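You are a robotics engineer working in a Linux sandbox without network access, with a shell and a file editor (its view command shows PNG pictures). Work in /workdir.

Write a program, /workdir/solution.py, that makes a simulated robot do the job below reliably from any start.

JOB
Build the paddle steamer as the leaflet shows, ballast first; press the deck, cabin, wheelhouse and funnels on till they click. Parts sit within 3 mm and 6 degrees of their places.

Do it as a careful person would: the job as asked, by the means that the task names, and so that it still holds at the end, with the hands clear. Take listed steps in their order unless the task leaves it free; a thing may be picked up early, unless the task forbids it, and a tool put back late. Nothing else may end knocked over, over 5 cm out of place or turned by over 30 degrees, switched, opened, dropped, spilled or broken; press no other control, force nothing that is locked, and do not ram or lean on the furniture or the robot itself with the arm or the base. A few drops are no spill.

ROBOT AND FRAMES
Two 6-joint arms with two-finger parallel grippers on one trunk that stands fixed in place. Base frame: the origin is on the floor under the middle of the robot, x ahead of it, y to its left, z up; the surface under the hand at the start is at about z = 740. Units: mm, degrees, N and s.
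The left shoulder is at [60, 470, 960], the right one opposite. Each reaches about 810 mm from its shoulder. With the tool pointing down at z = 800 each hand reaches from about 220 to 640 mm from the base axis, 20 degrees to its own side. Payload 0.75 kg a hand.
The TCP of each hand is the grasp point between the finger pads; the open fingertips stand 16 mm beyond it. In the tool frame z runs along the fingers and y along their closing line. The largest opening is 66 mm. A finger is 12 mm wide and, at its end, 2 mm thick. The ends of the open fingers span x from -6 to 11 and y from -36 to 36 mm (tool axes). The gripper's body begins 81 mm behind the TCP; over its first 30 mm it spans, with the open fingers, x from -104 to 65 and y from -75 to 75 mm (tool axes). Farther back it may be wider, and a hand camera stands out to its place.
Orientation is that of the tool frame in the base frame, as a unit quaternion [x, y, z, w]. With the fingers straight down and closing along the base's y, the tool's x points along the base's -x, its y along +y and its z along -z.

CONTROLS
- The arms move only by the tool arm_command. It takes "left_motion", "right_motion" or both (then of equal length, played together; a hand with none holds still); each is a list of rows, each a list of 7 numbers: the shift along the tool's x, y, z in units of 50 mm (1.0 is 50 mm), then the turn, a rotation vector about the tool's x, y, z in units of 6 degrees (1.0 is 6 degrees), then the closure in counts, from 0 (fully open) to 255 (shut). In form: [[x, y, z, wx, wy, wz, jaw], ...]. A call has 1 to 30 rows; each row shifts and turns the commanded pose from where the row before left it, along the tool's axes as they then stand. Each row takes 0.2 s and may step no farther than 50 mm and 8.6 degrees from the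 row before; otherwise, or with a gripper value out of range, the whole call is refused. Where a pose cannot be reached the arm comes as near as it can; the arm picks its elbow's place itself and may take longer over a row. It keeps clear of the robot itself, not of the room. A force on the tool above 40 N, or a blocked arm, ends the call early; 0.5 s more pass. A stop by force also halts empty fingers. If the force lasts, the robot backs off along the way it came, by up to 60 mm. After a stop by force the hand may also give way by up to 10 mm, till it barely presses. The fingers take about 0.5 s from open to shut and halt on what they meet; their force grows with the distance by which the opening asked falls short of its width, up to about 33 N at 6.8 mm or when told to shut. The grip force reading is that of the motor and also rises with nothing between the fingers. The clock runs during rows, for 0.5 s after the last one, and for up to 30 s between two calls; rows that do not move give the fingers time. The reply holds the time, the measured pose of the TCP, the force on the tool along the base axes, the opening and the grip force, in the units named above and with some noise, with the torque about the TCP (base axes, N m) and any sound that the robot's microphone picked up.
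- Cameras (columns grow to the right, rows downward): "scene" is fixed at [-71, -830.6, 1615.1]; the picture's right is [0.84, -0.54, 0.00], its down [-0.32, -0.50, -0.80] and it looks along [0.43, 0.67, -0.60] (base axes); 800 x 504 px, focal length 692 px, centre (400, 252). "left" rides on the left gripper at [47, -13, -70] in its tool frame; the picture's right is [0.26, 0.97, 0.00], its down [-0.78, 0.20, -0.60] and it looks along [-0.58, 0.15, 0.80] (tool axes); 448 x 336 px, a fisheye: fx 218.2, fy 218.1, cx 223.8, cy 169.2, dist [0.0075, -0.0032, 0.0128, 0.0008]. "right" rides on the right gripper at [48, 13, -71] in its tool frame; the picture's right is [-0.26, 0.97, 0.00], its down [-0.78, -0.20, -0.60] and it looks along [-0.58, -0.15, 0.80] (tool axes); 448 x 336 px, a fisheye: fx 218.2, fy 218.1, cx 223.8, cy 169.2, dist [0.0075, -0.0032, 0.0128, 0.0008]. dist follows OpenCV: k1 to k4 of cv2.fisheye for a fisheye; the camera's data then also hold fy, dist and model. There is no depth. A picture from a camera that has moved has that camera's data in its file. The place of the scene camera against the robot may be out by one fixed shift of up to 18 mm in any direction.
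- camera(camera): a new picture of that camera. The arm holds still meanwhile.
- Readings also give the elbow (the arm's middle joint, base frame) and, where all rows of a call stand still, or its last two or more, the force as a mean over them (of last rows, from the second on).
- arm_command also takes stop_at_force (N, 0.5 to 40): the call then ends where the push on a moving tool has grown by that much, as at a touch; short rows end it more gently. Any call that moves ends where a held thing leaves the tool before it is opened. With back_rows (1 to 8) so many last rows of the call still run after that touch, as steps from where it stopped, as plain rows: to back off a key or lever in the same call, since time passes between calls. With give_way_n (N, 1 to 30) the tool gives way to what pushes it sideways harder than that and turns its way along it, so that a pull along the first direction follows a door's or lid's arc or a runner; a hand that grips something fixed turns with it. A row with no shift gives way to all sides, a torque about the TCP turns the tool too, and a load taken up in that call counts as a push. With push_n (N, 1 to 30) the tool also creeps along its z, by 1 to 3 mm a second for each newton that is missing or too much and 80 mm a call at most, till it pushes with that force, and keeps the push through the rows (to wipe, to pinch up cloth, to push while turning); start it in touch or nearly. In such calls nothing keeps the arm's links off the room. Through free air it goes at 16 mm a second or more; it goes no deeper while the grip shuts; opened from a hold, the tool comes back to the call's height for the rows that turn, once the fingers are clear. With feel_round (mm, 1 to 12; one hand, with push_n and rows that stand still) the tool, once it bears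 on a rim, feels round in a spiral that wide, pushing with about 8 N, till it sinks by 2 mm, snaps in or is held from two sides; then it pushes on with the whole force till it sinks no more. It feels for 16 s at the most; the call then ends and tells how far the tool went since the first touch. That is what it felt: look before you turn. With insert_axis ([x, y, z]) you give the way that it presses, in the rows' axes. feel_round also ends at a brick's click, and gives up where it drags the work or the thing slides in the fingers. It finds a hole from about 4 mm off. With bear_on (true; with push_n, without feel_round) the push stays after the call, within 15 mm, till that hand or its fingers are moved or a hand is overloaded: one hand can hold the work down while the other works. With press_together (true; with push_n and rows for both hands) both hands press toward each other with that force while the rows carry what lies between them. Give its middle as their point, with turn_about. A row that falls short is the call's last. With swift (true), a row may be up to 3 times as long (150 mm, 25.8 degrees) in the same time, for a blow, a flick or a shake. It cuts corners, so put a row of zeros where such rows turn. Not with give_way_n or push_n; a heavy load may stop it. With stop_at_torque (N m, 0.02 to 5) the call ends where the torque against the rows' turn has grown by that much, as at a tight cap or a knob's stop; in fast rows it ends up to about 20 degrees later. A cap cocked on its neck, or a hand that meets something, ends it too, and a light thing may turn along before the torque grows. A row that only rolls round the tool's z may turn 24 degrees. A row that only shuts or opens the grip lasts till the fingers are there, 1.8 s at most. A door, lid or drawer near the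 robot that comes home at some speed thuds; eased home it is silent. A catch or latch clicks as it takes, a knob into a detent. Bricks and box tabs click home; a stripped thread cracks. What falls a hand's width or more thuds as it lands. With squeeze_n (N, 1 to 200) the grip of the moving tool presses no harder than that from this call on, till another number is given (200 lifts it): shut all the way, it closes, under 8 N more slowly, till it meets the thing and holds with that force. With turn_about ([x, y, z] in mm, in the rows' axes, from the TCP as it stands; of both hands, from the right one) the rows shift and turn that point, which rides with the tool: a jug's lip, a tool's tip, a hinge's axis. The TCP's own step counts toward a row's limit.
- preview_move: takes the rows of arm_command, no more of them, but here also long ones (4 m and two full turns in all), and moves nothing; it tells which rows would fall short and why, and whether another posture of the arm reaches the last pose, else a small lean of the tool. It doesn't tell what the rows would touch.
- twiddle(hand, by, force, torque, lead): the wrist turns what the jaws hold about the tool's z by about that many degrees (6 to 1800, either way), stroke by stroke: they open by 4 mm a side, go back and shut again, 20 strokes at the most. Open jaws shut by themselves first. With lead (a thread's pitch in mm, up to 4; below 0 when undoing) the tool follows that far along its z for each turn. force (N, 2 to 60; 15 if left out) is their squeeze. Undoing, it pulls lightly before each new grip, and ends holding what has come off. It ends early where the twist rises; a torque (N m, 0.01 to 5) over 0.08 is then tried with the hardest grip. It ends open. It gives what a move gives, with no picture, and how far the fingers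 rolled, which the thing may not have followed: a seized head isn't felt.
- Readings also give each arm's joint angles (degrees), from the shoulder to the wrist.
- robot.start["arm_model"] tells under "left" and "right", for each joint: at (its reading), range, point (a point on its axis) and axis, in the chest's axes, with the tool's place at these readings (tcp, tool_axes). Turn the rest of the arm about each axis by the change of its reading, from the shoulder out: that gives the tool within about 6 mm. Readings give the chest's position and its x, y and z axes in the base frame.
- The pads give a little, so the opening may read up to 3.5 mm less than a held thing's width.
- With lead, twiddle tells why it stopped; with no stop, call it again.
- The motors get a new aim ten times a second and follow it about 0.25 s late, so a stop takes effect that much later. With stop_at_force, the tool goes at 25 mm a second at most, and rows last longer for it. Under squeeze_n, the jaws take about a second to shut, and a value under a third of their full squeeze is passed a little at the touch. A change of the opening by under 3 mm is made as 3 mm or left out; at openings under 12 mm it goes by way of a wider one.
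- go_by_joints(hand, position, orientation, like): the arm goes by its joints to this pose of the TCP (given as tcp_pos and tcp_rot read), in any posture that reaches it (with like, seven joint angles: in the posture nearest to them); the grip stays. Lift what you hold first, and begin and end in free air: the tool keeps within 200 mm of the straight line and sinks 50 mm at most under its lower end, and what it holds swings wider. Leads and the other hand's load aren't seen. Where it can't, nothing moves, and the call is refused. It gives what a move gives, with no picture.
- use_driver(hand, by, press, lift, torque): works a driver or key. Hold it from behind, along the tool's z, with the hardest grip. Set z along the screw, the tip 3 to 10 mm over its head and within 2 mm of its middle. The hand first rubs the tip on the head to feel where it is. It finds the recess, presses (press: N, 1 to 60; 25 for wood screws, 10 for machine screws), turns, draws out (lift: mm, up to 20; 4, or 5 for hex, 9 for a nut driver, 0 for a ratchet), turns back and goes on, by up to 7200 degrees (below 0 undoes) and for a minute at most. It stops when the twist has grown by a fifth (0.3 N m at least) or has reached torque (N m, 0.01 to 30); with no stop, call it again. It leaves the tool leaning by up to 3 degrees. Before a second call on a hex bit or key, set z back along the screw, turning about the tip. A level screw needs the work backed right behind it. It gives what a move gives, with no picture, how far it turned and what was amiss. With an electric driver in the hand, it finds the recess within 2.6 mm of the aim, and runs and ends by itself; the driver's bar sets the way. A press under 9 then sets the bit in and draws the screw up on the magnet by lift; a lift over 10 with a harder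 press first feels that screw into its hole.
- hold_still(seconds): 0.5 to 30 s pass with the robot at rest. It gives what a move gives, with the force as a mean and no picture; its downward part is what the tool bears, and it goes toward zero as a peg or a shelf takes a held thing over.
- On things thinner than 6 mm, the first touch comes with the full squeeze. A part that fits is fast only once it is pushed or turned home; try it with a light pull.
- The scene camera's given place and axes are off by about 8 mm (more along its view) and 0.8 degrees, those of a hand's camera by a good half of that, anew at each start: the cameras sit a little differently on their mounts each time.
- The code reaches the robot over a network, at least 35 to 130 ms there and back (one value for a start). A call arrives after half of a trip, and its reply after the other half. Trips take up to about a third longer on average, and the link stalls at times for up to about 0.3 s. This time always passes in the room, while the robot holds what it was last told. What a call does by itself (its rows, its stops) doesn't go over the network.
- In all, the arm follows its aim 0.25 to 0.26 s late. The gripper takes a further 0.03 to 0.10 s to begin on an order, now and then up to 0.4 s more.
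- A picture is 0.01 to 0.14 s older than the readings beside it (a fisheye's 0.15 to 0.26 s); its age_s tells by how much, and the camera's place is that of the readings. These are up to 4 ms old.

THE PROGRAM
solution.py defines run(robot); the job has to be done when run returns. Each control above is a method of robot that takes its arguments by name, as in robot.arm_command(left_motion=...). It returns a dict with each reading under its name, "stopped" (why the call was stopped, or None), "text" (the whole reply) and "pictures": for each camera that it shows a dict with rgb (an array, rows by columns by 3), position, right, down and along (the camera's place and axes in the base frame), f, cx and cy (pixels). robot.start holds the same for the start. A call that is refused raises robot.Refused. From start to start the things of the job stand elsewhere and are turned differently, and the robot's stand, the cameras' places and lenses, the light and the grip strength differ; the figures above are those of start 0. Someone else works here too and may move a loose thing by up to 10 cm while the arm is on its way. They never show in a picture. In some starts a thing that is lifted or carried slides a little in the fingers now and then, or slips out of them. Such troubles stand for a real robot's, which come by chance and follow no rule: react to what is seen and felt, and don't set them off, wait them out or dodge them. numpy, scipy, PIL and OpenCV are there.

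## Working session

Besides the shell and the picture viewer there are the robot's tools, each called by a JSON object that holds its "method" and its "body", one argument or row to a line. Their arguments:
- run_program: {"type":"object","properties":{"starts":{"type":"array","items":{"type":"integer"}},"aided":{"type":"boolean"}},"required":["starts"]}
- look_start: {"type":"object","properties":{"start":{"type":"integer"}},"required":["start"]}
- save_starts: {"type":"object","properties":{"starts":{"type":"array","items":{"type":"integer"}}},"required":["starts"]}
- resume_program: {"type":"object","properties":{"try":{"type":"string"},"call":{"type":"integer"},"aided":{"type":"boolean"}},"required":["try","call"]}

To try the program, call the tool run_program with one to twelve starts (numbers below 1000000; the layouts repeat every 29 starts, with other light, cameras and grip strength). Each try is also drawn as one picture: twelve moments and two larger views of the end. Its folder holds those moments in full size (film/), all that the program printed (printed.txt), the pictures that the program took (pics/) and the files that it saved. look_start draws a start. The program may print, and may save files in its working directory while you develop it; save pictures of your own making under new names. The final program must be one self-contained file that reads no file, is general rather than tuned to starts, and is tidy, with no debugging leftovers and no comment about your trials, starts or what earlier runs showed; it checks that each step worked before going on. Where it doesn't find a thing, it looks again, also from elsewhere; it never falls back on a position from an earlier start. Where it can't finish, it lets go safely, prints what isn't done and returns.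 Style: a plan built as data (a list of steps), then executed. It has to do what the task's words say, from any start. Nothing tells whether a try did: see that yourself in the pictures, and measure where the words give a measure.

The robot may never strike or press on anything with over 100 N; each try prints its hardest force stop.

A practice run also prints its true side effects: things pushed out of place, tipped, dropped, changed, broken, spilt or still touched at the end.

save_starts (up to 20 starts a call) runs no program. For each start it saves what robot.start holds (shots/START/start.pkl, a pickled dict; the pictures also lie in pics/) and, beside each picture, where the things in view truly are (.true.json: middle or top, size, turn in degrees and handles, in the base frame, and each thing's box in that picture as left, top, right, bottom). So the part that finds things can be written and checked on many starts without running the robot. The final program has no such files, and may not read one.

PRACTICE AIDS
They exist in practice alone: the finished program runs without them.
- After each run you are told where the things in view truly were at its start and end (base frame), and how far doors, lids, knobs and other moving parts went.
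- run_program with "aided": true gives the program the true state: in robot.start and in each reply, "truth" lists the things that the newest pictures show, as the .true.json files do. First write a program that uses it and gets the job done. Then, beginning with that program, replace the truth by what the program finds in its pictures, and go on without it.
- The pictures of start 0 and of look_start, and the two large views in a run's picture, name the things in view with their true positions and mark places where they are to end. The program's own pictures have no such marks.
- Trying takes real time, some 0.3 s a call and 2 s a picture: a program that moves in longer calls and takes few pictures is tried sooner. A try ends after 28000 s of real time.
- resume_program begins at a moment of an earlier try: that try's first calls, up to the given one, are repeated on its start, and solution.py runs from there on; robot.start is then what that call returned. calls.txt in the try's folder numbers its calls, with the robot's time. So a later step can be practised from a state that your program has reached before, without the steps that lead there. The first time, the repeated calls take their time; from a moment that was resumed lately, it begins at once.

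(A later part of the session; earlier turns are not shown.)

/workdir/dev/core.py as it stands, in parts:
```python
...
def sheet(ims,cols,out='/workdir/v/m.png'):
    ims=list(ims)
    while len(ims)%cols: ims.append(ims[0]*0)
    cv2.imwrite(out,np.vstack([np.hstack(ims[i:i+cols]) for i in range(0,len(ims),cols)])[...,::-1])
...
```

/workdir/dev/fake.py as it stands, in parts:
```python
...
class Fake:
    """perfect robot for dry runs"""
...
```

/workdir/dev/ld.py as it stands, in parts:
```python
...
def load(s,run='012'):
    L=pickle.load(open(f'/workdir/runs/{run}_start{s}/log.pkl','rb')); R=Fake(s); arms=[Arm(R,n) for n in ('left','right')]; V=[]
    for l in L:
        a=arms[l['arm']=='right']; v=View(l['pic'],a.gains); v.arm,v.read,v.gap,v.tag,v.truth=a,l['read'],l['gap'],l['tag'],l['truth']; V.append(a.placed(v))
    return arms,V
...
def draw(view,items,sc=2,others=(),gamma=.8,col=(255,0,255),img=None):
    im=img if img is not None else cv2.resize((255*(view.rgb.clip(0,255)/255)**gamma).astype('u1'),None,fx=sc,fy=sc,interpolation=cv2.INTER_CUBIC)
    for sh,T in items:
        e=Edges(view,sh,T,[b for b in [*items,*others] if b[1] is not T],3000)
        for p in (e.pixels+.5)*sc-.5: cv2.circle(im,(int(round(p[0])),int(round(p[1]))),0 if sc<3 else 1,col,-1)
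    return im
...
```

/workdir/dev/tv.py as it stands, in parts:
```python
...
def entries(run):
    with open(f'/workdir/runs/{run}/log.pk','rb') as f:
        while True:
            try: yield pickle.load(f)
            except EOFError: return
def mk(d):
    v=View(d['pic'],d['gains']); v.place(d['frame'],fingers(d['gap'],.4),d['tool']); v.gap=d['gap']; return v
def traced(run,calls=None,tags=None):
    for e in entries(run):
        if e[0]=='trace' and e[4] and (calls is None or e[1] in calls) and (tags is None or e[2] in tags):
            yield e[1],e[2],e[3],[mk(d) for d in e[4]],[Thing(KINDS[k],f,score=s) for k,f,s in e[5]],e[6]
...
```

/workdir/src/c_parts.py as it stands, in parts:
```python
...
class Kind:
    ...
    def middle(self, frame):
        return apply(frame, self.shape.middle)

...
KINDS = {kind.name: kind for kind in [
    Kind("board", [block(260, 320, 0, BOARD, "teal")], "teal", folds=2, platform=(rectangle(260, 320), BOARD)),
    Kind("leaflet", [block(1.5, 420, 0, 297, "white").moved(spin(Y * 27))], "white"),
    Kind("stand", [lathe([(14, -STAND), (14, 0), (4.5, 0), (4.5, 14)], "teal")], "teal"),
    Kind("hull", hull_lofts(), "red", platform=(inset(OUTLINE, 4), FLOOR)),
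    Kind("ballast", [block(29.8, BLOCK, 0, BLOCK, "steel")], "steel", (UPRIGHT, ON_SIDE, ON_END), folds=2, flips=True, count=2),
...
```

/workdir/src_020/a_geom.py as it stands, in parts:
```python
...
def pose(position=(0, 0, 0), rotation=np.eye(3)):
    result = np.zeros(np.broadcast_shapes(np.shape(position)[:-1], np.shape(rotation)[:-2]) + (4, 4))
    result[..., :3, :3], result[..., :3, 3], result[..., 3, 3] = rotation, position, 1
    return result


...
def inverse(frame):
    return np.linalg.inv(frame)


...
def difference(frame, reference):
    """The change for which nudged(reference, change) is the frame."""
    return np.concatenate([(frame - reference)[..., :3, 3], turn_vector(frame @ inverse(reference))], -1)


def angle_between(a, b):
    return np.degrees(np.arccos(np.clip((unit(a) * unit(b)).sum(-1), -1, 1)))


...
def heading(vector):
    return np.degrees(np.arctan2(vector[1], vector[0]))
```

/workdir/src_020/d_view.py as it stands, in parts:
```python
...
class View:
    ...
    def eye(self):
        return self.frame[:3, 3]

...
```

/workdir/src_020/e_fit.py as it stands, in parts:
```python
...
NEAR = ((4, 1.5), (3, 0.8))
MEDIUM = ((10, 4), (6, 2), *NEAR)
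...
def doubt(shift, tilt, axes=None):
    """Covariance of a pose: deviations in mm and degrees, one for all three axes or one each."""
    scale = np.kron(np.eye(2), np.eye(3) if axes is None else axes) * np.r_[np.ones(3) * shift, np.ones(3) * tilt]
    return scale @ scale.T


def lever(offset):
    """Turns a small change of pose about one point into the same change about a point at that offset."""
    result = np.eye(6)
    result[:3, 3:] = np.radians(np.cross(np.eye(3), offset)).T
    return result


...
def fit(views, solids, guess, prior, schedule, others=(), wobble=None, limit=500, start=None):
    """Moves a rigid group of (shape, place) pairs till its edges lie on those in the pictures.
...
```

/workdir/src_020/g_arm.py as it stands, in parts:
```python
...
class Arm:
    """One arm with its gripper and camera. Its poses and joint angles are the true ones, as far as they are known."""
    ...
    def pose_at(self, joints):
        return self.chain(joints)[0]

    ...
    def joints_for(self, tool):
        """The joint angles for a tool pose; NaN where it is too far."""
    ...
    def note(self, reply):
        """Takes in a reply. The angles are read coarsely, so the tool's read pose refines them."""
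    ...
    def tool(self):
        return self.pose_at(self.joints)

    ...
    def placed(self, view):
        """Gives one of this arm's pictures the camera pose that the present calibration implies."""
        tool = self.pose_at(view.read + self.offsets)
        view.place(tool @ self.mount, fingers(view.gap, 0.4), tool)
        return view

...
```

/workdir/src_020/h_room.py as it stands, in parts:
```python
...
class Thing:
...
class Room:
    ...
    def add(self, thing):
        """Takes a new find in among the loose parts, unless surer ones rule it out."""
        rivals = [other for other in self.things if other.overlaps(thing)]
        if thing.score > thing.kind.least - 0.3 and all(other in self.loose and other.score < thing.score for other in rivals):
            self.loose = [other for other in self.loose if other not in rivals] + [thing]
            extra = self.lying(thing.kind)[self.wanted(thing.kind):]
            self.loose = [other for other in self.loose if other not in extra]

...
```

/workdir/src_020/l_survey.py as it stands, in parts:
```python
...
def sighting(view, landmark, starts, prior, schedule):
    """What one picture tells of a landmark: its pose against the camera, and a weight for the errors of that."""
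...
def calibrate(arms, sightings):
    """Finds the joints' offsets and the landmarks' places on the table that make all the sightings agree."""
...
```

```bash
cd /workdir/dev && export OMP_NUM_THREADS=1 OPENBLAS_NUM_THREADS=1 && cat > kc.py <<'E'
"""kc.py RUN..: board sightings in all traced views -> kc_RUN.pkl"""
from tv import *
from fake import Fake
for run in sys.argv[1:]:
    cps=sorted(int(f[2:-3]) for f in os.listdir(f'/workdir/runs/{run}') if f.startswith('cp'))
    st=pickle.load(open(f'/workdir/runs/{run}/cp{cps[0]}.pk','rb'))[0]
    boards=[Thing(KINDS['board'],b[3]['frame'][1]) for b in st[3]['room'][3]['boards'][1]]
    A={a[3]['name'][1]:dict(offsets=a[3]['offsets'][1],mount=a[3]['mount'][1]) for a in st[3]['arms'][1]}
    arms={n:Arm(Fake(0),n) for n in A}; out=[]; seen=set(); boat=None
    for e in entries(run):
        if e[0]!='trace' or not e[4]: continue
        for d in e[4]:
            key=d['tool'].tobytes()
            if key in seen: continue
            seen.add(key); v=mk(d); read=arms[d['arm']].joints_for(d['tool'])-A[d['arm']]['offsets']
            for i,b in enumerate(boards):
                if np.linalg.norm(b.middle-v.eye)<330:
                    for s in sighting(v,b,[b.frame],doubt(4,1.5),MEDIUM): out.append(dict(n=e[1],tag=e[2],arm=d['arm'],read=read,mark=i,rel=s[2],w=s[3],tool=d['tool']))
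    pickle.dump(dict(arms=A,boards=[b.frame for b in boards],S=out),open(f'kc_{run}.pkl','wb')); print(run,len(out),{n:a['offsets'] for n,a in A.items()})
E
time python kc.py 020_start32 020_start39 020_start41 020_start48 019_start4 019_start17; python - <<'E'
import pickle,numpy as np
np.set_printoptions(suppress=True,precision=2)
for run in ['016_start3','016_start10','017_start10']:
    import os
    cps=sorted(int(f[2:-3]) for f in os.listdir(f'/workdir/runs/{run}') if f.startswith('cp'))
    st=pickle.load(open(f'/workdir/runs/{run}/cp{cps[0]}.pk','rb'))[0]
    print(run,{a[3]['name'][1]:a[3]['offsets'][1] for a in st[3]['arms'][1]})
E
```

```text
020_start32 35 {'left': array([ 0.18, -0.12, -0.22,  0.55,  0.49,  4.42]), 'right': array([-1.29, -0.58, -0.08,  4.71, -0.44, -0.39])}
020_start39 23 {'left': array([ 0.21, -0.34,  0.1 ,  1.17, -2.28, -2.29]), 'right': array([-0.94, -0.1 , -0.4 ,  3.24, -2.84,  3.44])}
020_start41 41 {'left': array([ 1.68, -0.37,  0.16, -2.52,  2.62, -1.19]), 'right': array([ 0.76, -0.21,  0.13, -0.58, -2.24, -2.05])}
020_start48 44 {'left': array([-0.46,  0.24, -0.48,  2.43, -0.36,  1.12]), 'right': array([ 0.31, -0.09,  0.09, -0.22, -2.27,  1.32])}
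019_start4 4 {'left': array([ 2.77, -0.32, -0.17, -5.99,  1.12, -0.68]), 'right': array([ 0.19,  0.19, -0.44, -0.41, -0.78,  2.7 ])}
019_start17 16 {'left': array([ 0.3 , -0.11, -0.23,  1.17, -0.14,  2.78]), 'right': array([-0.92, -0.11, -0.51,  3.03, -1.17,  2.23])}
016_start3 {'left': array([ 0.12,  0.39, -1.06,  0.79,  0.73,  4.01]), 'right': array([-1.48, -0.43, -0.16,  4.63, -0.51, -0.71])}
016_start10 {'left': array([ 0.17, -0.23, -0.06,  1.18, -2.43, -2.41]), 'right': array([-1.04, -0.25, -0.53,  3.2 , -2.43,  3.19])}
017_start10 {'left': array([ 0.26, -0.28, -0.02,  1.05, -2.36, -2.23]), 'right': array([-0.92, -0.26, -0.53,  2.92, -2.36,  3.52])}
real	0m18.713s
user	0m16.660s
sys	0m1.669s
```

```bash
cd /workdir/dev && export OMP_NUM_THREADS=1 OPENBLAS_NUM_THREADS=1 && cat > kc2.py <<'E'
from tv import *
from fake import Fake
arms={n:Arm(Fake(0),n) for n in ('left','right')}
for run in sys.argv[1:]:
    D=pickle.load(open(f'kc_{run}.pkl','rb')); print(run,[ (b[:2,3],heading(b[:3,0])) for b in D['boards']])
    for s in D['S']:
        a=D['arms'][s['arm']]; cam=D['boards'][s['mark']]@inverse(s['rel']); tool=cam@inverse(a['mount']); d=difference(tool,s['tool'])
        sd=np.sqrt(np.diag(lever(tool[:3,3]-D['boards'][s['mark']][:3,3])@np.linalg.inv(s['w'].T@s['w'])@lever(tool[:3,3]-D['boards'][s['mark']][:3,3]).T))
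        print(s['n'],s['tag'],s['arm'],s['read'].round(0),'tilt %.0f'%angle_between(tool[:3,2],-Z),'err',d.round(1),'sd',sd[:3].round(1))
E
python kc2.py 020_start32; cat fake.py | head -20
```

```text
020_start32 [(array([652.24, 381.75]), np.float64(90.48717839264249)), (array([ 547.61, -275.89]), np.float64(89.98824221269851))]
69 survey right [29. 46. 51.  0. 84. 29.] tilt 5 err [ 4.4  0.5 -0.4  0.   0.3 -0. ] sd [3.7 2.8 2. ]
75 find right [26. 36. 82. -5. 64. 25.] tilt 1 err [ 4.1  0.8 -0.7  0.   0.3  0.1] sd [3.7 1.8 0.9]
81 find right [34. 43. 68. -5. 70. 13.] tilt 0 err [ 3.4  0.9 -0.2  0.   0.2  0.2] sd [4.5 2.6 2.9]
81 find right [ 33.  42.  70.  -5.  69. 132.] tilt 1 err [ 5.5  1.3 -0.3  0.4  0.1  0. ] sd [2.4 1.5 1.5]
87 find right [ 22.  52.  54. -13.  56.  25.] tilt 20 err [ 2.7 -0.5 -2.1  0.1  0.3  0.1] sd [1.9 2.9 1.5]
99 find right [ 35.  18. 115.  -5.  48.  34.] tilt 0 err [1.  2.  0.4 0.2 0.1 0.3] sd [1.3 2.2 2.4]
164 find left [-17.  35.  82.  -1.  63. -41.] tilt 1 err [1.8 2.8 1.4 0.1 0.3 0.2] sd [1.4 4.2 3.8]
188 find left [-3. 32. 81. -0. 66. 13.] tilt 0 err [ 2.7  4.7  1.6 -0.2  0.5  0.2] sd [1.7 2.2 2.1]
191 last left [-3. 35. 84. -0. 61. 82.] tilt 0 err [ 3.   5.1  1.2 -0.1  0.4  0.3] sd [1.6 1.6 2.3]
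214 find left [  -4.   51.   54.  -14.   48. -105.] tilt 29 err [ 2.3  2.8  0.5 -0.3  0.3  0.3] sd [2.1 3.5 1.1]
217 last left [   3.   52.   63.  -15.   37. -158.] tilt 30 err [2.4 3.  0.9 0.1 0.2 0.4] sd [1.3 1.1 1.8]
279 find right [ 17.   9. 129.  -5.  43. -64.] tilt 0 err [ 1.5 -1.9  2.3 -0.4  0.2  0.3] sd [1.6 1.8 4.3]
299 find right [  3.  16. 116.  -5.  50. -38.] tilt 1 err [ 5.2 -2.8  0.4 -0.1  0.6  0.4] sd [2.2 2.1 5.1]
327 find right [ 18.  19. 110.  -5.  53. -43.] tilt 0 err [ 4.6 -1.1 -1.4  0.1  0.2  0.4] sd [1.7 3.  5.5]
330 last right [ 18.  23. 111.  -5.  47. -13.] tilt 1 err [ 4.5  0.2 -0.4 -0.1  0.6  0.3] sd [1.6 1.9 4.6]
355 find right [33. 42. 68. -5. 70. 32.] tilt 0 err [ 3.5  0.9 -0.5  0.1  0.5  0. ] sd [4.  1.7 1.7]
382 find right [25. 35. 81. -5. 64. 25.] tilt 0 err [ 4.1  1.  -0.6  0.   0.3  0.1] sd [3.7 1.9 0.9]
409 find left [ -4.  57.  40.  -1.  82. 131.] tilt 0 err [3.8 4.4 0.6 0.1 0.6 0.3] sd [1.9 1.6 1.1]
444 find right [  35.   49.   66.  -43.   49. -105.] tilt 37 err [ 4.2  1.6 -1.1 -0.2 -0.4  0.1] sd [1.5 2.  1.8]
455 last right [  24.   51.   61.  -18.   51. -146.] tilt 23 err [ 4.6  0.4 -1.5 -0.2 -0.4 -0.1] sd [1.2 4.2 1.4]
499 find right [  3.  16. 117.  -5.  49. -38.] tilt 1 err [ 5.8 -6.7  1.6  0.1  1.1  0.5] sd [2.1 2.  4.8]
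521 find right [   3.   28.   98.   -5.   55. -138.] tilt 2 err [16.3 -4.4  5.7 -1.4  1.3  1. ] sd [6.9 1.6 4.6]
587 find right [  13.   49.   51.   -5.   81. -128.] tilt 1 err [ 5.  -2.3 -2.  -0.1 -0.2 -0. ] sd [2.4 1.9 2.3]
590 last right [  13.   49.   49.   -4.   83. -153.] tilt 0 err [ 5.4 -1.8 -2.  -0.1 -0.3 -0.1] sd [2.  2.1 2. ]
613 find right [  33.   55.   49.  -20.   67. -123.] tilt 18 err [ 5.2  0.6 -0.8 -0.1 -0.5  0.1] sd [7.8 2.5 5. ]
662 find right [ 34.  17. 115.  -4.  49.  34.] tilt 0 err [1.8 2.3 0.6 0.1 0.1 0.3] sd [1.3 2.1 2.4]
678 find right [  3.  17. 117.  -5.  48. -17.] tilt 1 err [ 6.8 -2.8  0.4 -0.   0.8  0.5] sd [2.2 2.3 5.3]
691 find right [  4.  19. 114.  -5.  49. -77.] tilt 1 err [ 6.8 -3.6  2.1 -0.6  0.5  0.4] sd [2.4 2.1 5.5]
717 find right [  3.  18. 114.  -5.  49. -77.] tilt 1 err [ 7.  -3.5  1.3 -0.5  0.3  0.4] sd [2.5 2.1 5.6]
731 find right [  4.  18. 114.  -5.  49. -77.] tilt 1 err [ 7.4 -3.7  1.4 -0.6  0.3  0.3] sd [2.5 2.1 5.7]
750 find right [  3.  17. 116.  -5.  49. -18.] tilt 1 err [ 5.9 -1.8 -2.1 -0.1  0.3  0.3] sd [2.2 2.3 5.4]
764 find right [  3.  16. 116.  -5.  49. -77.] tilt 1 err [ 7.1 -3.5  2.3 -0.7  0.3  0.4] sd [2.1 2.2 6.1]
792 find right [  6.  15. 119.  -5.  47. -15.] tilt 1 err [ 5.7 -4.   2.6 -0.1  1.   0.2] sd [ 3.9  4.2 13.6]
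812 find right [ 34.  15. 116.  -4.  49.  33.] tilt 0 err [2.6 2.  0.3 0.1 0.1 0.4] sd [1.4 2.2 2.4]
815 last right [ 32.  22. 117.  -5.  42.  45.] tilt 1 err [2.5 1.8 0.4 0.  0.4 0.6] sd [1.  4.2 2.3]
from core import *
class Fake:
    """perfect robot for dry runs"""
    def __init__(s,start=0):
        s.start=pickle.load(open(f'/workdir/shots/{start}/start.pkl','rb')); s.start['truth']=pickle.load(open('/workdir/allt.pkl','rb'))[start]
        s.r=dict(s.start); s.t=0; s.n=0
        s.a={h:Arm(s,h) for h in ('left','right')}; s.T={h:s.a[h].tool for h in s.a}
    def reply(s,h):
        a=s.a[h]; T=s.T[h]; q=a.joints_for(T)*[-a.side,1,1,-a.side,1,-a.side]; s.n+=1
        s.r={**s.r,h+'_tcp_pos':T[:3,3].tolist(),h+'_tcp_rot':Rotation.from_matrix(T[:3,:3]).as_quat().tolist(),h+'_joint angles':list(np.insert(q,2,0)),'stopped':None,'text':''}
        return s.r
    def go_by_joints(s,hand,position,orientation,like): s.T[hand]=pose(position,Rotation.from_quat(orientation).as_matrix()); return s.reply(hand)
    def arm_command(s,**k):
        (key,rows),=k.items(); h=key.split('_')[0]; s.t+=.2*len(rows)+.6
        for r in rows:
            r=np.array(r); assert np.linalg.norm(r[:3])<=1 and np.linalg.norm(r[3:6])*6<=8.6
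            s.T[h]=s.T[h]@pose(r[:3]*50,turn(r[3:6]*6))
        return s.reply(h)
    def camera(s,camera):
        T=s.T[camera]; print(camera,round(s.t),T[:3,3],s.a[camera].joints_for(T).round(),'tilt',angle_between(T[:3,2],-Z).round()); return s.start
```

```bash
cd /workdir/dev && export OMP_NUM_THREADS=1 OPENBLAS_NUM_THREADS=1 && cat > kc3.py <<'E'
from tv import *
ims=[]
for run in sys.argv[1:]:
  for n,tag,name,V,T,k in traced(run,tags=['survey']):
    B=[t for t in T if t.kind.name in('board','hull')]
    for i,v in enumerate(V):
        txt=''
        for b in B:
            S=[(b.kind.shape,pose())]; f=fit([v],S,b.frame,doubt(4,1.5),MEDIUM,limit=300); f=fit([v],S,f.frame,doubt(15,5),NEAR,limit=900)
            txt+=f' | {b.kind.name} d{np.linalg.norm(b.middle-v.eye):.0f} q{f.quality:.2f} l{f.length:.0f} {difference(f.frame,b.frame).round(1)}' if f.length>300 else ''
        print(i,txt)
        if i in (10,11,12,15,16,17): ims.append(draw(v,[b.solid for b in B],1.2))
sheet(ims,3)
E
python kc3.py 020_start32
```

```text
0  | board d484 q0.41 l389 [ 5.  -4.5 -0.7 -0.6  0.9 -0.8]
1 
2  | board d248 q0.63 l400 [-3.6 -5.  -1.5 -0.1 -0.  -0.3]
3  | board d264 q0.52 l429 [-2.2 -2.7 -1.1  0.6 -0.5 -0.3]
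4  | hull d330 q0.65 l414 [-1.8  1.2 -1.4  0.4  0.  -0.4]
5  | hull d272 q0.53 l529 [ 0.3 -1.2 -2.3 -0.3 -0.7 -0.1]
6  | hull d214 q0.79 l493 [-0.6  1.1  2.1  1.8  2.4 -0.9]
7  | hull d208 q0.74 l719 [ 0.4 -0.5  0.  -2.1 -1.  -0. ]
8  | board d478 q0.68 l318 [-0.2 -4.5  4.4  1.4  0.  -0.8] | hull d206 q0.79 l637 [-0.5  0.5  1.4  2.3  0.5  0.1]
9  | hull d204 q0.73 l774 [0.6 0.3 0.3 1.3 0.1 0.1]
10 
11  | board d413 q0.55 l461 [ 4.   2.9 -1.8  0.5 -0.3 -0.2]
12 
13 
14 
15  | board d246 q0.60 l450 [-3.5 -0.6  0.4 -0.  -0.3  0. ]
16  | board d436 q0.63 l441 [ -4.7 -13.1  -0.7   0.1  -0.5   0.3] | hull d227 q0.71 l708 [-0.4 -0.9 -0.2  0.6  1.4 -0.2]
17  | hull d217 q0.68 l720 [-0.6 -0.8  0.  -1.3 -0.7 -0.1]
18  | hull d215 q0.68 l599 [ 1.9  0.2  1.2 -2.8 -1.4  0. ]
19  | hull d206 q0.73 l720 [-0.   0.3  0.5 -1.7 -0.4  0.1]
```

View /workdir/v/m.png

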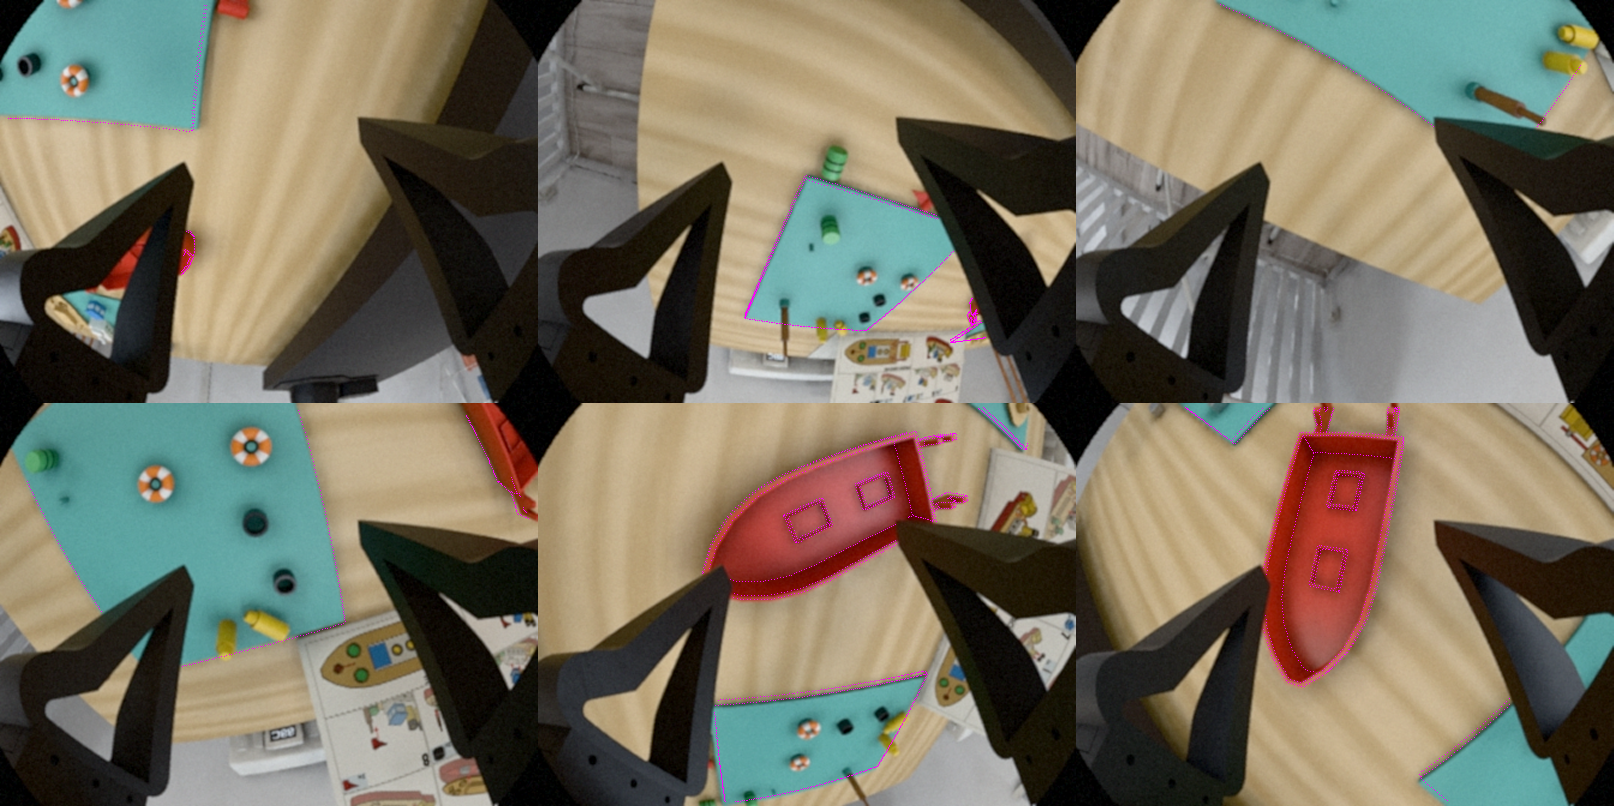

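```bash
cd /workdir/dev && export OMP_NUM_THREADS=1 OPENBLAS_NUM_THREADS=1 && cat > kc4.py <<'E'
from tv import *
from fake import Fake
import core
def sight(view, landmark, minlen):
    S=[(landmark.kind.shape, pose())]; found=fit([view],S,landmark.frame,doubt(4,1.5),MEDIUM,limit=300); found=fit([view],S,found.frame,doubt(15,5),NEAR,limit=900)
    if found.quality<0.38 or found.length<minlen: return []
    arm = lever(found.frame[:3, 3] - view.eye)
    spread = np.linalg.inv(found.evidence + 1e-4 * np.eye(6)) + doubt(0.5, [0.7, 0.7, 0.2]) + arm @ doubt(0.4, 0.1) @ arm.T
    return [(view, landmark, inverse(view.frame) @ found.frame, np.linalg.cholesky(np.linalg.inv(spread)).T)]
def prep(run):
    cps=sorted(int(f[2:-3]) for f in os.listdir(f'/workdir/runs/{run}') if f.startswith('cp'))
    st=pickle.load(open(f'/workdir/runs/{run}/cp{cps[0]}.pk','rb'))[0]; arms=[]
    for a in st[3]['arms'][1]:
        arm=Arm(Fake(0),a[3]['name'][1]); arm.offsets,arm.mount,arm.gains=a[3]['offsets'][1],a[3]['mount'][1],a[3]['gains'][1]; arms.append(arm)
    def view(d):
        v=mk(d); v.arm=arms[d['arm']=='right']; v.read=v.arm.joints_for(d['tool'])-v.arm.offsets; return v
    later=[]; downs=[]; seen=set()
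    for e in entries(run):
        if e[0]=='call': last=e[4]
        if e[0]!='trace': continue
        if e[2]=='survey': V=[view(d) for d in e[4]]; marks=[(k,f) for k,f,s in e[5] if k in('board','hull')]
        if e[2] in('find','seek','last'):
            for d in e[4]:
                if d['tool'].tobytes() not in seen: seen.add(d['tool'].tobytes()); later.append((e[1],view(d)))
        if e[2]=='put': arm=arms[e[4][0]['arm']=='right']; name=e[3]
        if e[2]=='down': arm.note(last); downs.append((name,arm,arm.read,e[6]['miss'][2],arm.tool[2,3]))
    return arms,V,marks,later,downs
if __name__=='__main__':
  for run in sys.argv[1:]:
    arms,V,marks,later,downs=prep(run); old=[a.offsets for a in arms]; print(run,[d[0]+d[1].name[0] for d in downs],np.array([d[3] for d in downs]))
    for minlen,more in((450,0),(120,0),(120,1)):
        for a,o in zip(arms,old): a.offsets=o
        L=[Thing(KINDS[k],f) for k,f in marks]
        for it in range(2):
            S=[s for v in V for l in L for s in sight(v.arm.placed(v),l,minlen if l.kind.name=='board' else 450)]
            if more: S+=[s for n,v in later for l in L[:2] for s in sight(v.arm.placed(v),l,minlen)]
            calibrate(arms,S)
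        print('  ',minlen,more,len(S),np.array([d[3]+d[1].pose_at(d[2]+d[1].offsets)[2,3]-d[4] for d in downs]).round(1),[l.frame[:2,3].round(1) for l in L[:2]],*[a.offsets for a in arms])
E
(python kc4.py 020_start32 020_start39 > /tmp/a.txt &  python kc4.py 020_start41 020_start48 > /tmp/b.txt; wait; cat /tmp/a.txt /tmp/b.txt)
```

```text
020_start32 ['hullr', 'deckl', 'barrelr', 'funnelr', 'funnelr', 'pennantr', 'pennantr'] [ 0.34 -1.09  5.18  2.73  6.21  5.25  5.7 ]
   450 0 11 [ 0.3 -1.1  5.2  2.7  6.2  5.2  5.7] [array([652.2, 381.7]), array([ 547.7, -275.8])] [ 0.18 -0.12 -0.22  0.55  0.49  4.43] [-1.29 -0.57 -0.09  4.71 -0.43 -0.37]
   120 0 31 [-1.5 -1.3  1.1  0.1  1.9  3.9  2.2] [array([652.7, 383.9]), array([ 549.7, -278. ])] [ 0.67 -0.02 -0.35  0.66  0.5   4.15] [-1.23 -0.   -0.8   4.05 -0.82 -0.33]
   120 1 133 [-1.7 -0.6  1.9  0.4  2.7  3.8  3.1] [array([650.6, 381.8]), array([ 547.3, -276. ])] [ 0.49 -0.26 -0.03  0.66  0.44  4.04] [-1.19  0.15 -1.08  4.18 -0.32 -0.24]
020_start39 ['hulll', 'deckl', 'funnelr', 'funnelr'] [-0.96 -0.24 -0.82  1.94]
   450 0 10 [-1.  -0.2 -0.9  1.9] [array([653.2, 369.6]), array([ 562.3, -273. ])] [ 0.23 -0.34  0.09  1.17 -2.28 -2.28] [-0.94 -0.08 -0.43  3.25 -2.84  3.43]
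   120 0 32 [-1.1 -0.9  0.1  2.4] [array([651.6, 366.6]), array([ 552.1, -278.9])] [ 0.07 -0.26 -0.03  1.16 -2.55 -2.47] [-1.05 -0.4   0.08  3.07 -2.83  3.62]
   120 1 103 [-0.8 -0.5  0.8  3.5] [array([650.2, 365.1]), array([ 551.1, -278.3])] [-0.08 -0.37  0.14  1.25 -2.52 -2.61] [-1.05 -0.58  0.23  3.17 -2.77  3.54]
020_start41 ['hullr', 'ballastl', 'ballastl', 'deckl', 'funnelr', 'wheelhousel', 'pennantr', 'pennantr', 'pennantr', 'pennantr', 'pennantr'] [ 1.77 -1.14  2.2   0.06  1.27 -0.56  3.56 -0.05  2.5   2.53  0.27]
   450 0 14 [ 1.8 -1.1  2.2  0.1  1.3 -0.6  3.6 -0.1  2.5  2.5  0.3] [array([615.6, 273. ]), array([ 546.5, -376.1])] [ 1.68 -0.37  0.16 -2.52  2.62 -1.2 ] [ 0.76 -0.21  0.12 -0.58 -2.23 -2.05]
   120 0 30 [ 1.7 -1.5  1.1 -0.7  0.9 -1.1  3.6 -0.2  2.4  2.4 -0.2] [array([618.1, 273.8]), array([ 549.1, -378.9])] [ 1.78 -0.19 -0.08 -2.46  2.52 -1.08] [ 0.61 -0.1  -0.08 -0.82 -2.16 -2.07]
   120 1 136 [ 4.  -1.1  2.  -0.1  2.6 -0.6  5.2  1.3  3.9  4.   1.7] [array([616.2, 272.6]), array([ 547.2, -376.1])] [ 1.77 -0.48  0.37 -2.65  2.32 -1.07] [ 0.7  -0.6   0.43 -0.65 -2.33 -1.82]
020_start48 ['hulll', 'deckl', 'funnelr', 'funnelr', 'funnelr', 'funnelr'] [ 1.47 -0.28 -0.81  0.63 -0.79  0.07]
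   450 0 9 [ 1.5 -0.3 -0.8  0.6 -0.8  0.1] [array([643.3, 384. ]), array([ 544.5, -278.6])] [-0.46  0.24 -0.48  2.43 -0.36  1.13] [ 0.31 -0.1   0.09 -0.22 -2.27  1.32]
   120 0 30 [ 0.7 -1.2 -1.6 -0.8 -1.6 -1.1] [array([647.3, 383.5]), array([ 548.6, -281. ])] [-0.16  0.64 -1.09  2.58 -0.41  1.51] [-0.03  0.23 -0.39 -0.21 -2.35  1.1 ]
   120 1 205 [2.9 1.  0.4 1.9 1.6 2.2] [array([643.3, 383.1]), array([ 548., -279.])] [-0.19 -0.04 -0.21  2.49 -0.58  1.18] [ 0.2  -0.44  0.22 -0.31 -2.3   1.22]
```

```bash
cd /workdir/dev && export OMP_NUM_THREADS=1 OPENBLAS_NUM_THREADS=1 && python - <<'E'
from tv import *
from sv import kname
for run in ['020_start32','020_start39','020_start41','020_start48']:
    seen={}; errs=[]
    for e in entries(run):
        if e[0]=='call' and e[4].get('truth'):
            T=e[4]['truth']
            for t in T:
                if 'board' in t['name']: seen.setdefault(t['name'],t)
        if e[0]=='trace' and e[2]=='last':
            k,f,s=e[5][0]; m=KINDS[k].middle(f); c=[t for t in T if 'centre' in t and np.linalg.norm(t['centre']-m)<20]
            if c: errs.append((e[4][0]['arm'][0],k,np.array(c[0]['centre'][:2]).astype(int).tolist(),(m-c[0]['centre']).round().astype(int).tolist()))
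    print(run,seen); print(errs)
E
```

```text
020_start32 {}
[('r', 'hull', [490, 67], [4, 3, 1]), ('l', 'ballast', [460, 494], [0, 4, -1]), ('l', 'ballast', [521, 324], [1, 4, -1]), ('l', 'wheel', [543, 446], [1, 3, -1]), ('l', 'deck', [749, 373], [0, 5, 4]), ('l', 'deck', [378, 378], [1, 1, 3]), ('r', 'barrel', [355, -392], [3, 4, 1]), ('r', 'barrel', [417, -468], [2, 4, 4]), ('r', 'barrel', [427, -366], [4, 4, 1]), ('r', 'lifebuoy', [500, -195], [3, 3, 3]), ('r', 'lifebuoy', [500, -275], [2, 3, 3]), ('l', 'cabin', [643, 430], [1, 4, 2]), ('r', 'funnel', [663, -234], [7, 6, 3]), ('r', 'funnel', [415, -468], [4, 5, 3]), ('r', 'funnel', [497, -468], [4, 5, 5]), ('l', 'wheelhouse', [612, 288], [2, 2, -1]), ('r', 'mast', [610, -360], [2, 5, 3]), ('r', 'funnel top', [623, -203], [3, 4, 1]), ('r', 'funnel top', [560, -211], [2, 4, 1]), ('r', 'pennant', [363, -273], [4, 3, 5]), ('r', 'pennant', [429, -464], [7, 8, 3]), ('r', 'pennant', [429, -464], [4, 7, 4]), ('r', 'pennant', [429, -464], [6, 6, 6]), ('r', 'pennant', [429, -464], [6, 5, 7]), ('r', 'pennant', [429, -464], [3, 5, 7]), ('r', 'pennant', [418, -464], [4, 5, 7]), ('r', 'pennant', [418, -464], [4, 5, 7]), ('r', 'pennant', [406, -443], [4, 0, 3]), ('r', 'pennant', [406, -443], [3, 1, 4]), ('r', 'pennant', [357, -285], [4, 2, 1])]
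020_start39 {}
[('l', 'hull', [476, 97], [11, 4, 1]), ('l', 'ballast', [529, 337], [10, 5, -1]), ('l', 'ballast', [528, 267], [11, 7, -1]), ('l', 'wheel', [535, 434], [9, 6, 0]), ('l', 'deck', [739, 358], [9, 8, 4]), ('l', 'deck', [369, 297], [11, 4, 3]), ('r', 'barrel', [466, -409], [13, 4, 0]), ('r', 'barrel', [457, -215], [13, 5, 1]), ('r', 'lifebuoy', [500, -195], [12, 5, 1]), ('r', 'lifebuoy', [500, -275], [12, 4, 1]), ('l', 'cabin', [473, 508], [9, 5, 1]), ('r', 'funnel', [676, -207], [13, 5, 2]), ('r', 'funnel', [328, -461], [14, 0, 0]), ('r', 'funnel', [487, -463], [13, 3, 0]), ('l', 'wheelhouse', [603, 272], [10, 6, 0]), ('r', 'mast', [610, -360], [12, 4, 0]), ('r', 'funnel top', [611, -195], [11, 4, -1]), ('r', 'funnel top', [575, -238], [11, 3, -1]), ('r', 'pennant', [393, -324], [13, 4, 1])]
020_start41 {}
[('r', 'hull', [456, -116], [4, 5, 2]), ('l', 'ballast', [494, 423], [-8, 5, -1]), ('l', 'ballast', [408, 455], [-8, 4, -2]), ('l', 'ballast', [409, 460], [-7, 3, -2]), ('l', 'ballast', [510, 170], [-4, 7, 0]), ('l', 'wheel', [515, 336], [-7, 7, 0]), ('l', 'deck', [720, 263], [-5, 9, 4]), ('l', 'deck', [365, 277], [-5, 3, 3]), ('r', 'barrel', [455, -318], [7, 4, 0]), ('r', 'barrel', [392, -401], [7, 3, 0]), ('r', 'lifebuoy', [500, -295], [6, 5, 1]), ('r', 'lifebuoy', [500, -375], [7, 4, 0]), ('l', 'cabin', [615, 320], [-6, 8, 2]), ('r', 'funnel', [660, -295], [6, 6, 0]), ('l', 'wheelhouse', [615, 190], [-4, 8, 0]), ('l', 'wheelhouse', [428, 456], [-8, 4, -1]), ('r', 'mast', [610, -460], [7, 5, 0]), ('r', 'funnel top', [617, -297], [5, 6, -1]), ('r', 'funnel top', [635, -341], [6, 6, -1]), ('r', 'pennant', [366, -481], [9, 0, 3]), ('r', 'pennant', [357, -284], [6, 3, 2]), ('r', 'pennant', [354, -362], [6, 2, 4]), ('r', 'pennant', [354, -363], [6, 4, 3]), ('r',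 'pennant', [357, -369], [6, 3, 4]), ('r', 'pennant', [353, -363], [6, 5, 3]), ('r', 'pennant', [355, -443], [8, 2, 0])]
020_start48 {}
[('l', 'hull', [506, 72], [5, 4, 2]), ('l', 'ballast', [496, 262], [3, 4, -1]), ('l', 'ballast', [559, 278], [4, 3, -1]), ('l', 'wheel', [540, 458], [4, 5, -1]), ('l', 'deck', [737, 364], [3, 4, 2]), ('l', 'deck', [416, 237], [5, 2, 3]), ('l', 'deck', [416, 240], [4, 2, 3]), ('l', 'deck', [416, 240], [4, 3, 3]), ('r', 'barrel', [460, -433], [7, 1, 0]), ('r', 'barrel', [447, -188], [6, 2, 0]), ('r', 'lifebuoy', [500, -195], [6, 2, 1]), ('r', 'lifebuoy', [500, -275], [6, 2, 0]), ('l', 'cabin', [638, 432], [4, 4, 0]), ('r', 'funnel', [680, -224], [7, 3, 0]), ('r', 'funnel', [297, -341], [7, 1, 0]), ('r', 'funnel', [255, -282], [6, 1, 0]), ('l', 'wheelhouse', [447, 509], [4, 4, -2]), ('r', 'mast', [610, -360], [8, 3, 0]), ('r', 'mast', [610, -360], [8, 3, 0]), ('r', 'mast', [610, -360], [7, 2, 0])]
```

```bash
cd /workdir && grep -B3 -A6 "cannot be gripped" runs/020_start41/trace.txt runs/020_start32/trace.txt | cut -c1-190 | sed 's/runs.020_//; s/.trace.txt//'; awk '/== pennant/{f=1} f' runs/020_start41/trace.txt | cut -c1-170 | grep "last\|grip\|put\|down\|MISH\|held"
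```

```text
start41-646 1202s check aft funnel top score[1.34] off[0.1 0.1 -1.3 0.4 0.3 0.3]
start41-646 1202s == fore funnel top cpu[91.46]
start41-652 1216s find funnel top score[1.01]
start41:652 1216s MISHAP the funnel top cannot be gripped where it lies 
start41-652 1216s == fore funnel top cpu[92.44]
start41-658 1227s find funnel top score[1.21]
start41-662 1239s last funnel top score[1.27] moved[-1.6 -1.1 -0.8 -0.1 0.2 -0.1] cost[1.45] tilt[7.47]
start41-666 1244s grip funnel top gap[20.40] width[22] miss[-1.0 -0.1 0.6 0.1 -0.1 -0.0] shut[0.1 -0.1 -0.2 -0.0 0.0 -0.0]
start41-671 1262s held funnel top best[0] q[1.2 1.2 1.2 1.2 1.0 1.0] change[-0.7 -0.3 0.2 -0.3 1.1 -0.1] grip[] plumb[-0.1 0.0 1.0]
start41-671 1262s boat  q[0.36] length[604.46] moved[0.4 0.3 -0.1 -0.1 -0.5 -0.1] z[3.37]
--
start41-684 1279s check fore funnel top score[1.32] off[-0.1 0.6 -1.0 0.8 0.3 0.2]
start41-684 1279s == pennant cpu[94.84]
start41-689 1291s find pennant score[1.19]
start41:689 1291s MISHAP the pennant cannot be gripped where it lies 
start41-689 1291s == pennant cpu[96.02]
start41-695 1301s find pennant score[1.18]
start41-698 1307s last pennant score[1.14] moved[0.2 -2.4 -0.4 -0.2 0.3 -0.5] cost[17.15] tilt[29.04]
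start41-702 1312s grip pennant gap[9.60] width[12] miss[0.8 0.4 -0.6 0.1 0.0 -0.3] shut[-0.1 -1.1 -0.3 0.3 -0.1 -0.2]
start41-706 1326s held pennant best[0] q[1.4 1.3 1.3 1.3 1.1 1.1] change[0.5 0.2 0.4 -0.1 -0.2 0.1] grip[] plumb[-0.2 0.4 0.9]
start41-706 1326s put pennant tilt[22.88] at[349.0 -268.3 746.0]
--
start32-435 824s boat  q[0.49] length[1299.89] moved[0.2 0.8 0.9 0.1 -0.6 -0.2] z[1.06]
start32-435 824s == aft funnel cpu[57.60]
start32-444 847s find funnel score[1.48 1.20]
start32:444 847s MISHAP the funnel cannot be gripped where it lies 
start32-444 847s == aft funnel cpu[59.93]
start32-451 862s find funnel score[1.53 1.03]
start32-455 876s last funnel score[1.43] moved[-3.2 -0.3 0.9 -0.0 0.0 -0.6] cost[2.65] tilt[22.49]
start32-459 881s grip funnel gap[18.80] width[20] miss[-0.7 0.2 -1.0 -0.0 -0.2 -0.3] shut[1.7 -0.5 0.4 0.2 0.6 0.1]
start32-463 892s held funnel best[0] q[1.5 1.5 1.5 1.5 1.3 1.3] change[1.5 -0.2 -0.0 -0.2 -0.3 -0.0] grip[] plumb[-0.4 -0.0 0.9]
start32-463 892s boat  q[0.46] length[983.68] moved[-0.8 0.0 -0.0 0.1 0.2 -0.0] z[1.05]
689 1291s MISHAP the pennant cannot be gripped where it lies 
698 1307s last pennant score[1.14] moved[0.2 -2.4 -0.4 -0.2 0.3 -0.5] cost[17.15] tilt[29.04]
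702 1312s grip pennant gap[9.60] width[12] miss[0.8 0.4 -0.6 0.1 0.0 -0.3] shut[-0.1 -1.1 -0.3 0.3 -0.1 -0.2]
706 1326s held pennant best[0] q[1.4 1.3 1.3 1.3 1.1 1.1] change[0.5 0.2 0.4 -0.1 -0.2 0.1] grip[] plumb[-0.2 0.4 0.9]
706 1326s put pennant tilt[22.88] at[349.0 -268.3 746.0]
709 1330s down  miss[2.2 1.2 3.6 0.2 -0.6 0.0]
720 1351s last pennant score[1.12] moved[-0.4 0.0 0.3 0.0 -0.4 -0.5] cost[13.69] tilt[8.33]
723 1354s grip pennant gap[22.00] width[21.80] miss[0.5 0.3 -1.2 -0.0 0.1 0.1] shut[-0.0 -0.0 0.0 0.0 0.0 -0.0]
726 1360s held pennant best[0] q[1.3 1.3 1.3 1.3 1.1 1.1] change[0.6 0.5 0.5 -0.3 0.3 -0.5] grip[] plumb[-0.1 0.1 1.0]
726 1360s put pennant tilt[8.65] at[373.6 -351.6 746.0]
729 1364s down  miss[0.9 0.4 -0.0 0.2 -0.1 -0.1]
739 1381s last pennant score[1.18] moved[-0.4 -0.3 1.2 0.3 -0.5 0.3] cost[13.52] tilt[7.43]
742 1385s grip pennant gap[21.60] width[21.80] miss[-0.3 0.5 -0.4 -0.0 0.1 0.1] shut[-0.0 -0.1 0.0 0.0 -0.0 0.0]
745 1390s held pennant best[0] q[1.4 1.4 1.4 1.4 1.2 1.2] change[0.2 -0.1 0.2 -0.2 -0.1 0.3] grip[] plumb[-0.0 0.1 1.0]
745 1390s put pennant tilt[8.58] at[373.6 -351.6 746.0]
748 1395s down  miss[-0.1 -0.6 2.5 0.0 -0.0 -0.2]
759 1416s last pennant score[0.98] moved[-1.2 3.1 -0.8 0.7 -0.4 0.4] cost[8.83] tilt[42.69]
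763 1421s grip pennant gap[0.00] width[12] miss[-0.6 0.2 -1.0 0.1 0.3 -0.0] shut[-5.0 0.7 -2.5 -0.1 -0.7 0.1]
765 1424s MISHAP the fingers missed the pennant 
773 1442s last pennant score[1.18] moved[-0.5 -0.5 1.1 0.2 -0.7 0.4] cost[13.68] tilt[8.12]
777 1447s grip pennant gap[21.60] width[21.80] miss[0.7 0.8 -0.4 -0.3 0.1 0.0] shut[-0.2 0.0 -0.0 -0.0 -0.0 0.1]
780 1452s held pennant best[0] q[1.5 1.4 1.4 1.4 1.2 1.2] change[0.3 -0.2 0.2 -0.1 0.0 -0.0] grip[] plumb[-0.1 0.1 1.0]
780 1452s put pennant tilt[8.58] at[373.6 -351.6 746.0]
783 1456s down  miss[-1.4 -0.4 2.5 -0.1 0.3 -0.1]
794 1482s last pennant score[1.19] moved[-0.2 3.0 -0.7 -0.5 -0.3 -0.0] cost[9.02] tilt[36.62]
797 1486s grip pennant gap[10.00] width[12] miss[0.8 0.1 -0.8 0.1 0.0 0.4] shut[0.6 0.2 -0.1 0.0 0.2 -0.2]
801 1496s held pennant best[2] q[0.9 1.2 1.2 1.2 1.1 1.1] change[-1.1 0.2 4.1 -0.3 6.9 -0.7] grip[] plumb[-0.5 -0.4 0.8]
801 1496s put pennant tilt[59.19] at[371.3 -443.0 740.0]
804 1500s down  miss[1.2 -0.7 0.3 -0.3 -0.3 -0.0]
814 1519s last pennant score[1.38] moved[0.5 0.0 0.4 -0.1 0.0 -0.7] cost[0.46] tilt[0.02]
818 1524s grip pennant gap[11.60] width[12] miss[0.5 -0.0 -0.3 -0.1 -0.0 0.1] shut[0.1 -0.5 -0.1 0.2 0.0 -0.2]
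821 1532s held pennant best[0] q[1.4 1.3 1.3 1.3 1.1 1.1] change[0.4 0.0 0.2 0.1 -0.0 0.2] grip[] plumb[-0.0 0.0 1.0]
827 1539s held pennant best[0] q[1.4 1.3 1.3 1.3 1.1 1.1] change[0.4 0.0 0.2 0.0 -0.0 0.1] grip[] plumb[-0.0 0.0 1.0]
```

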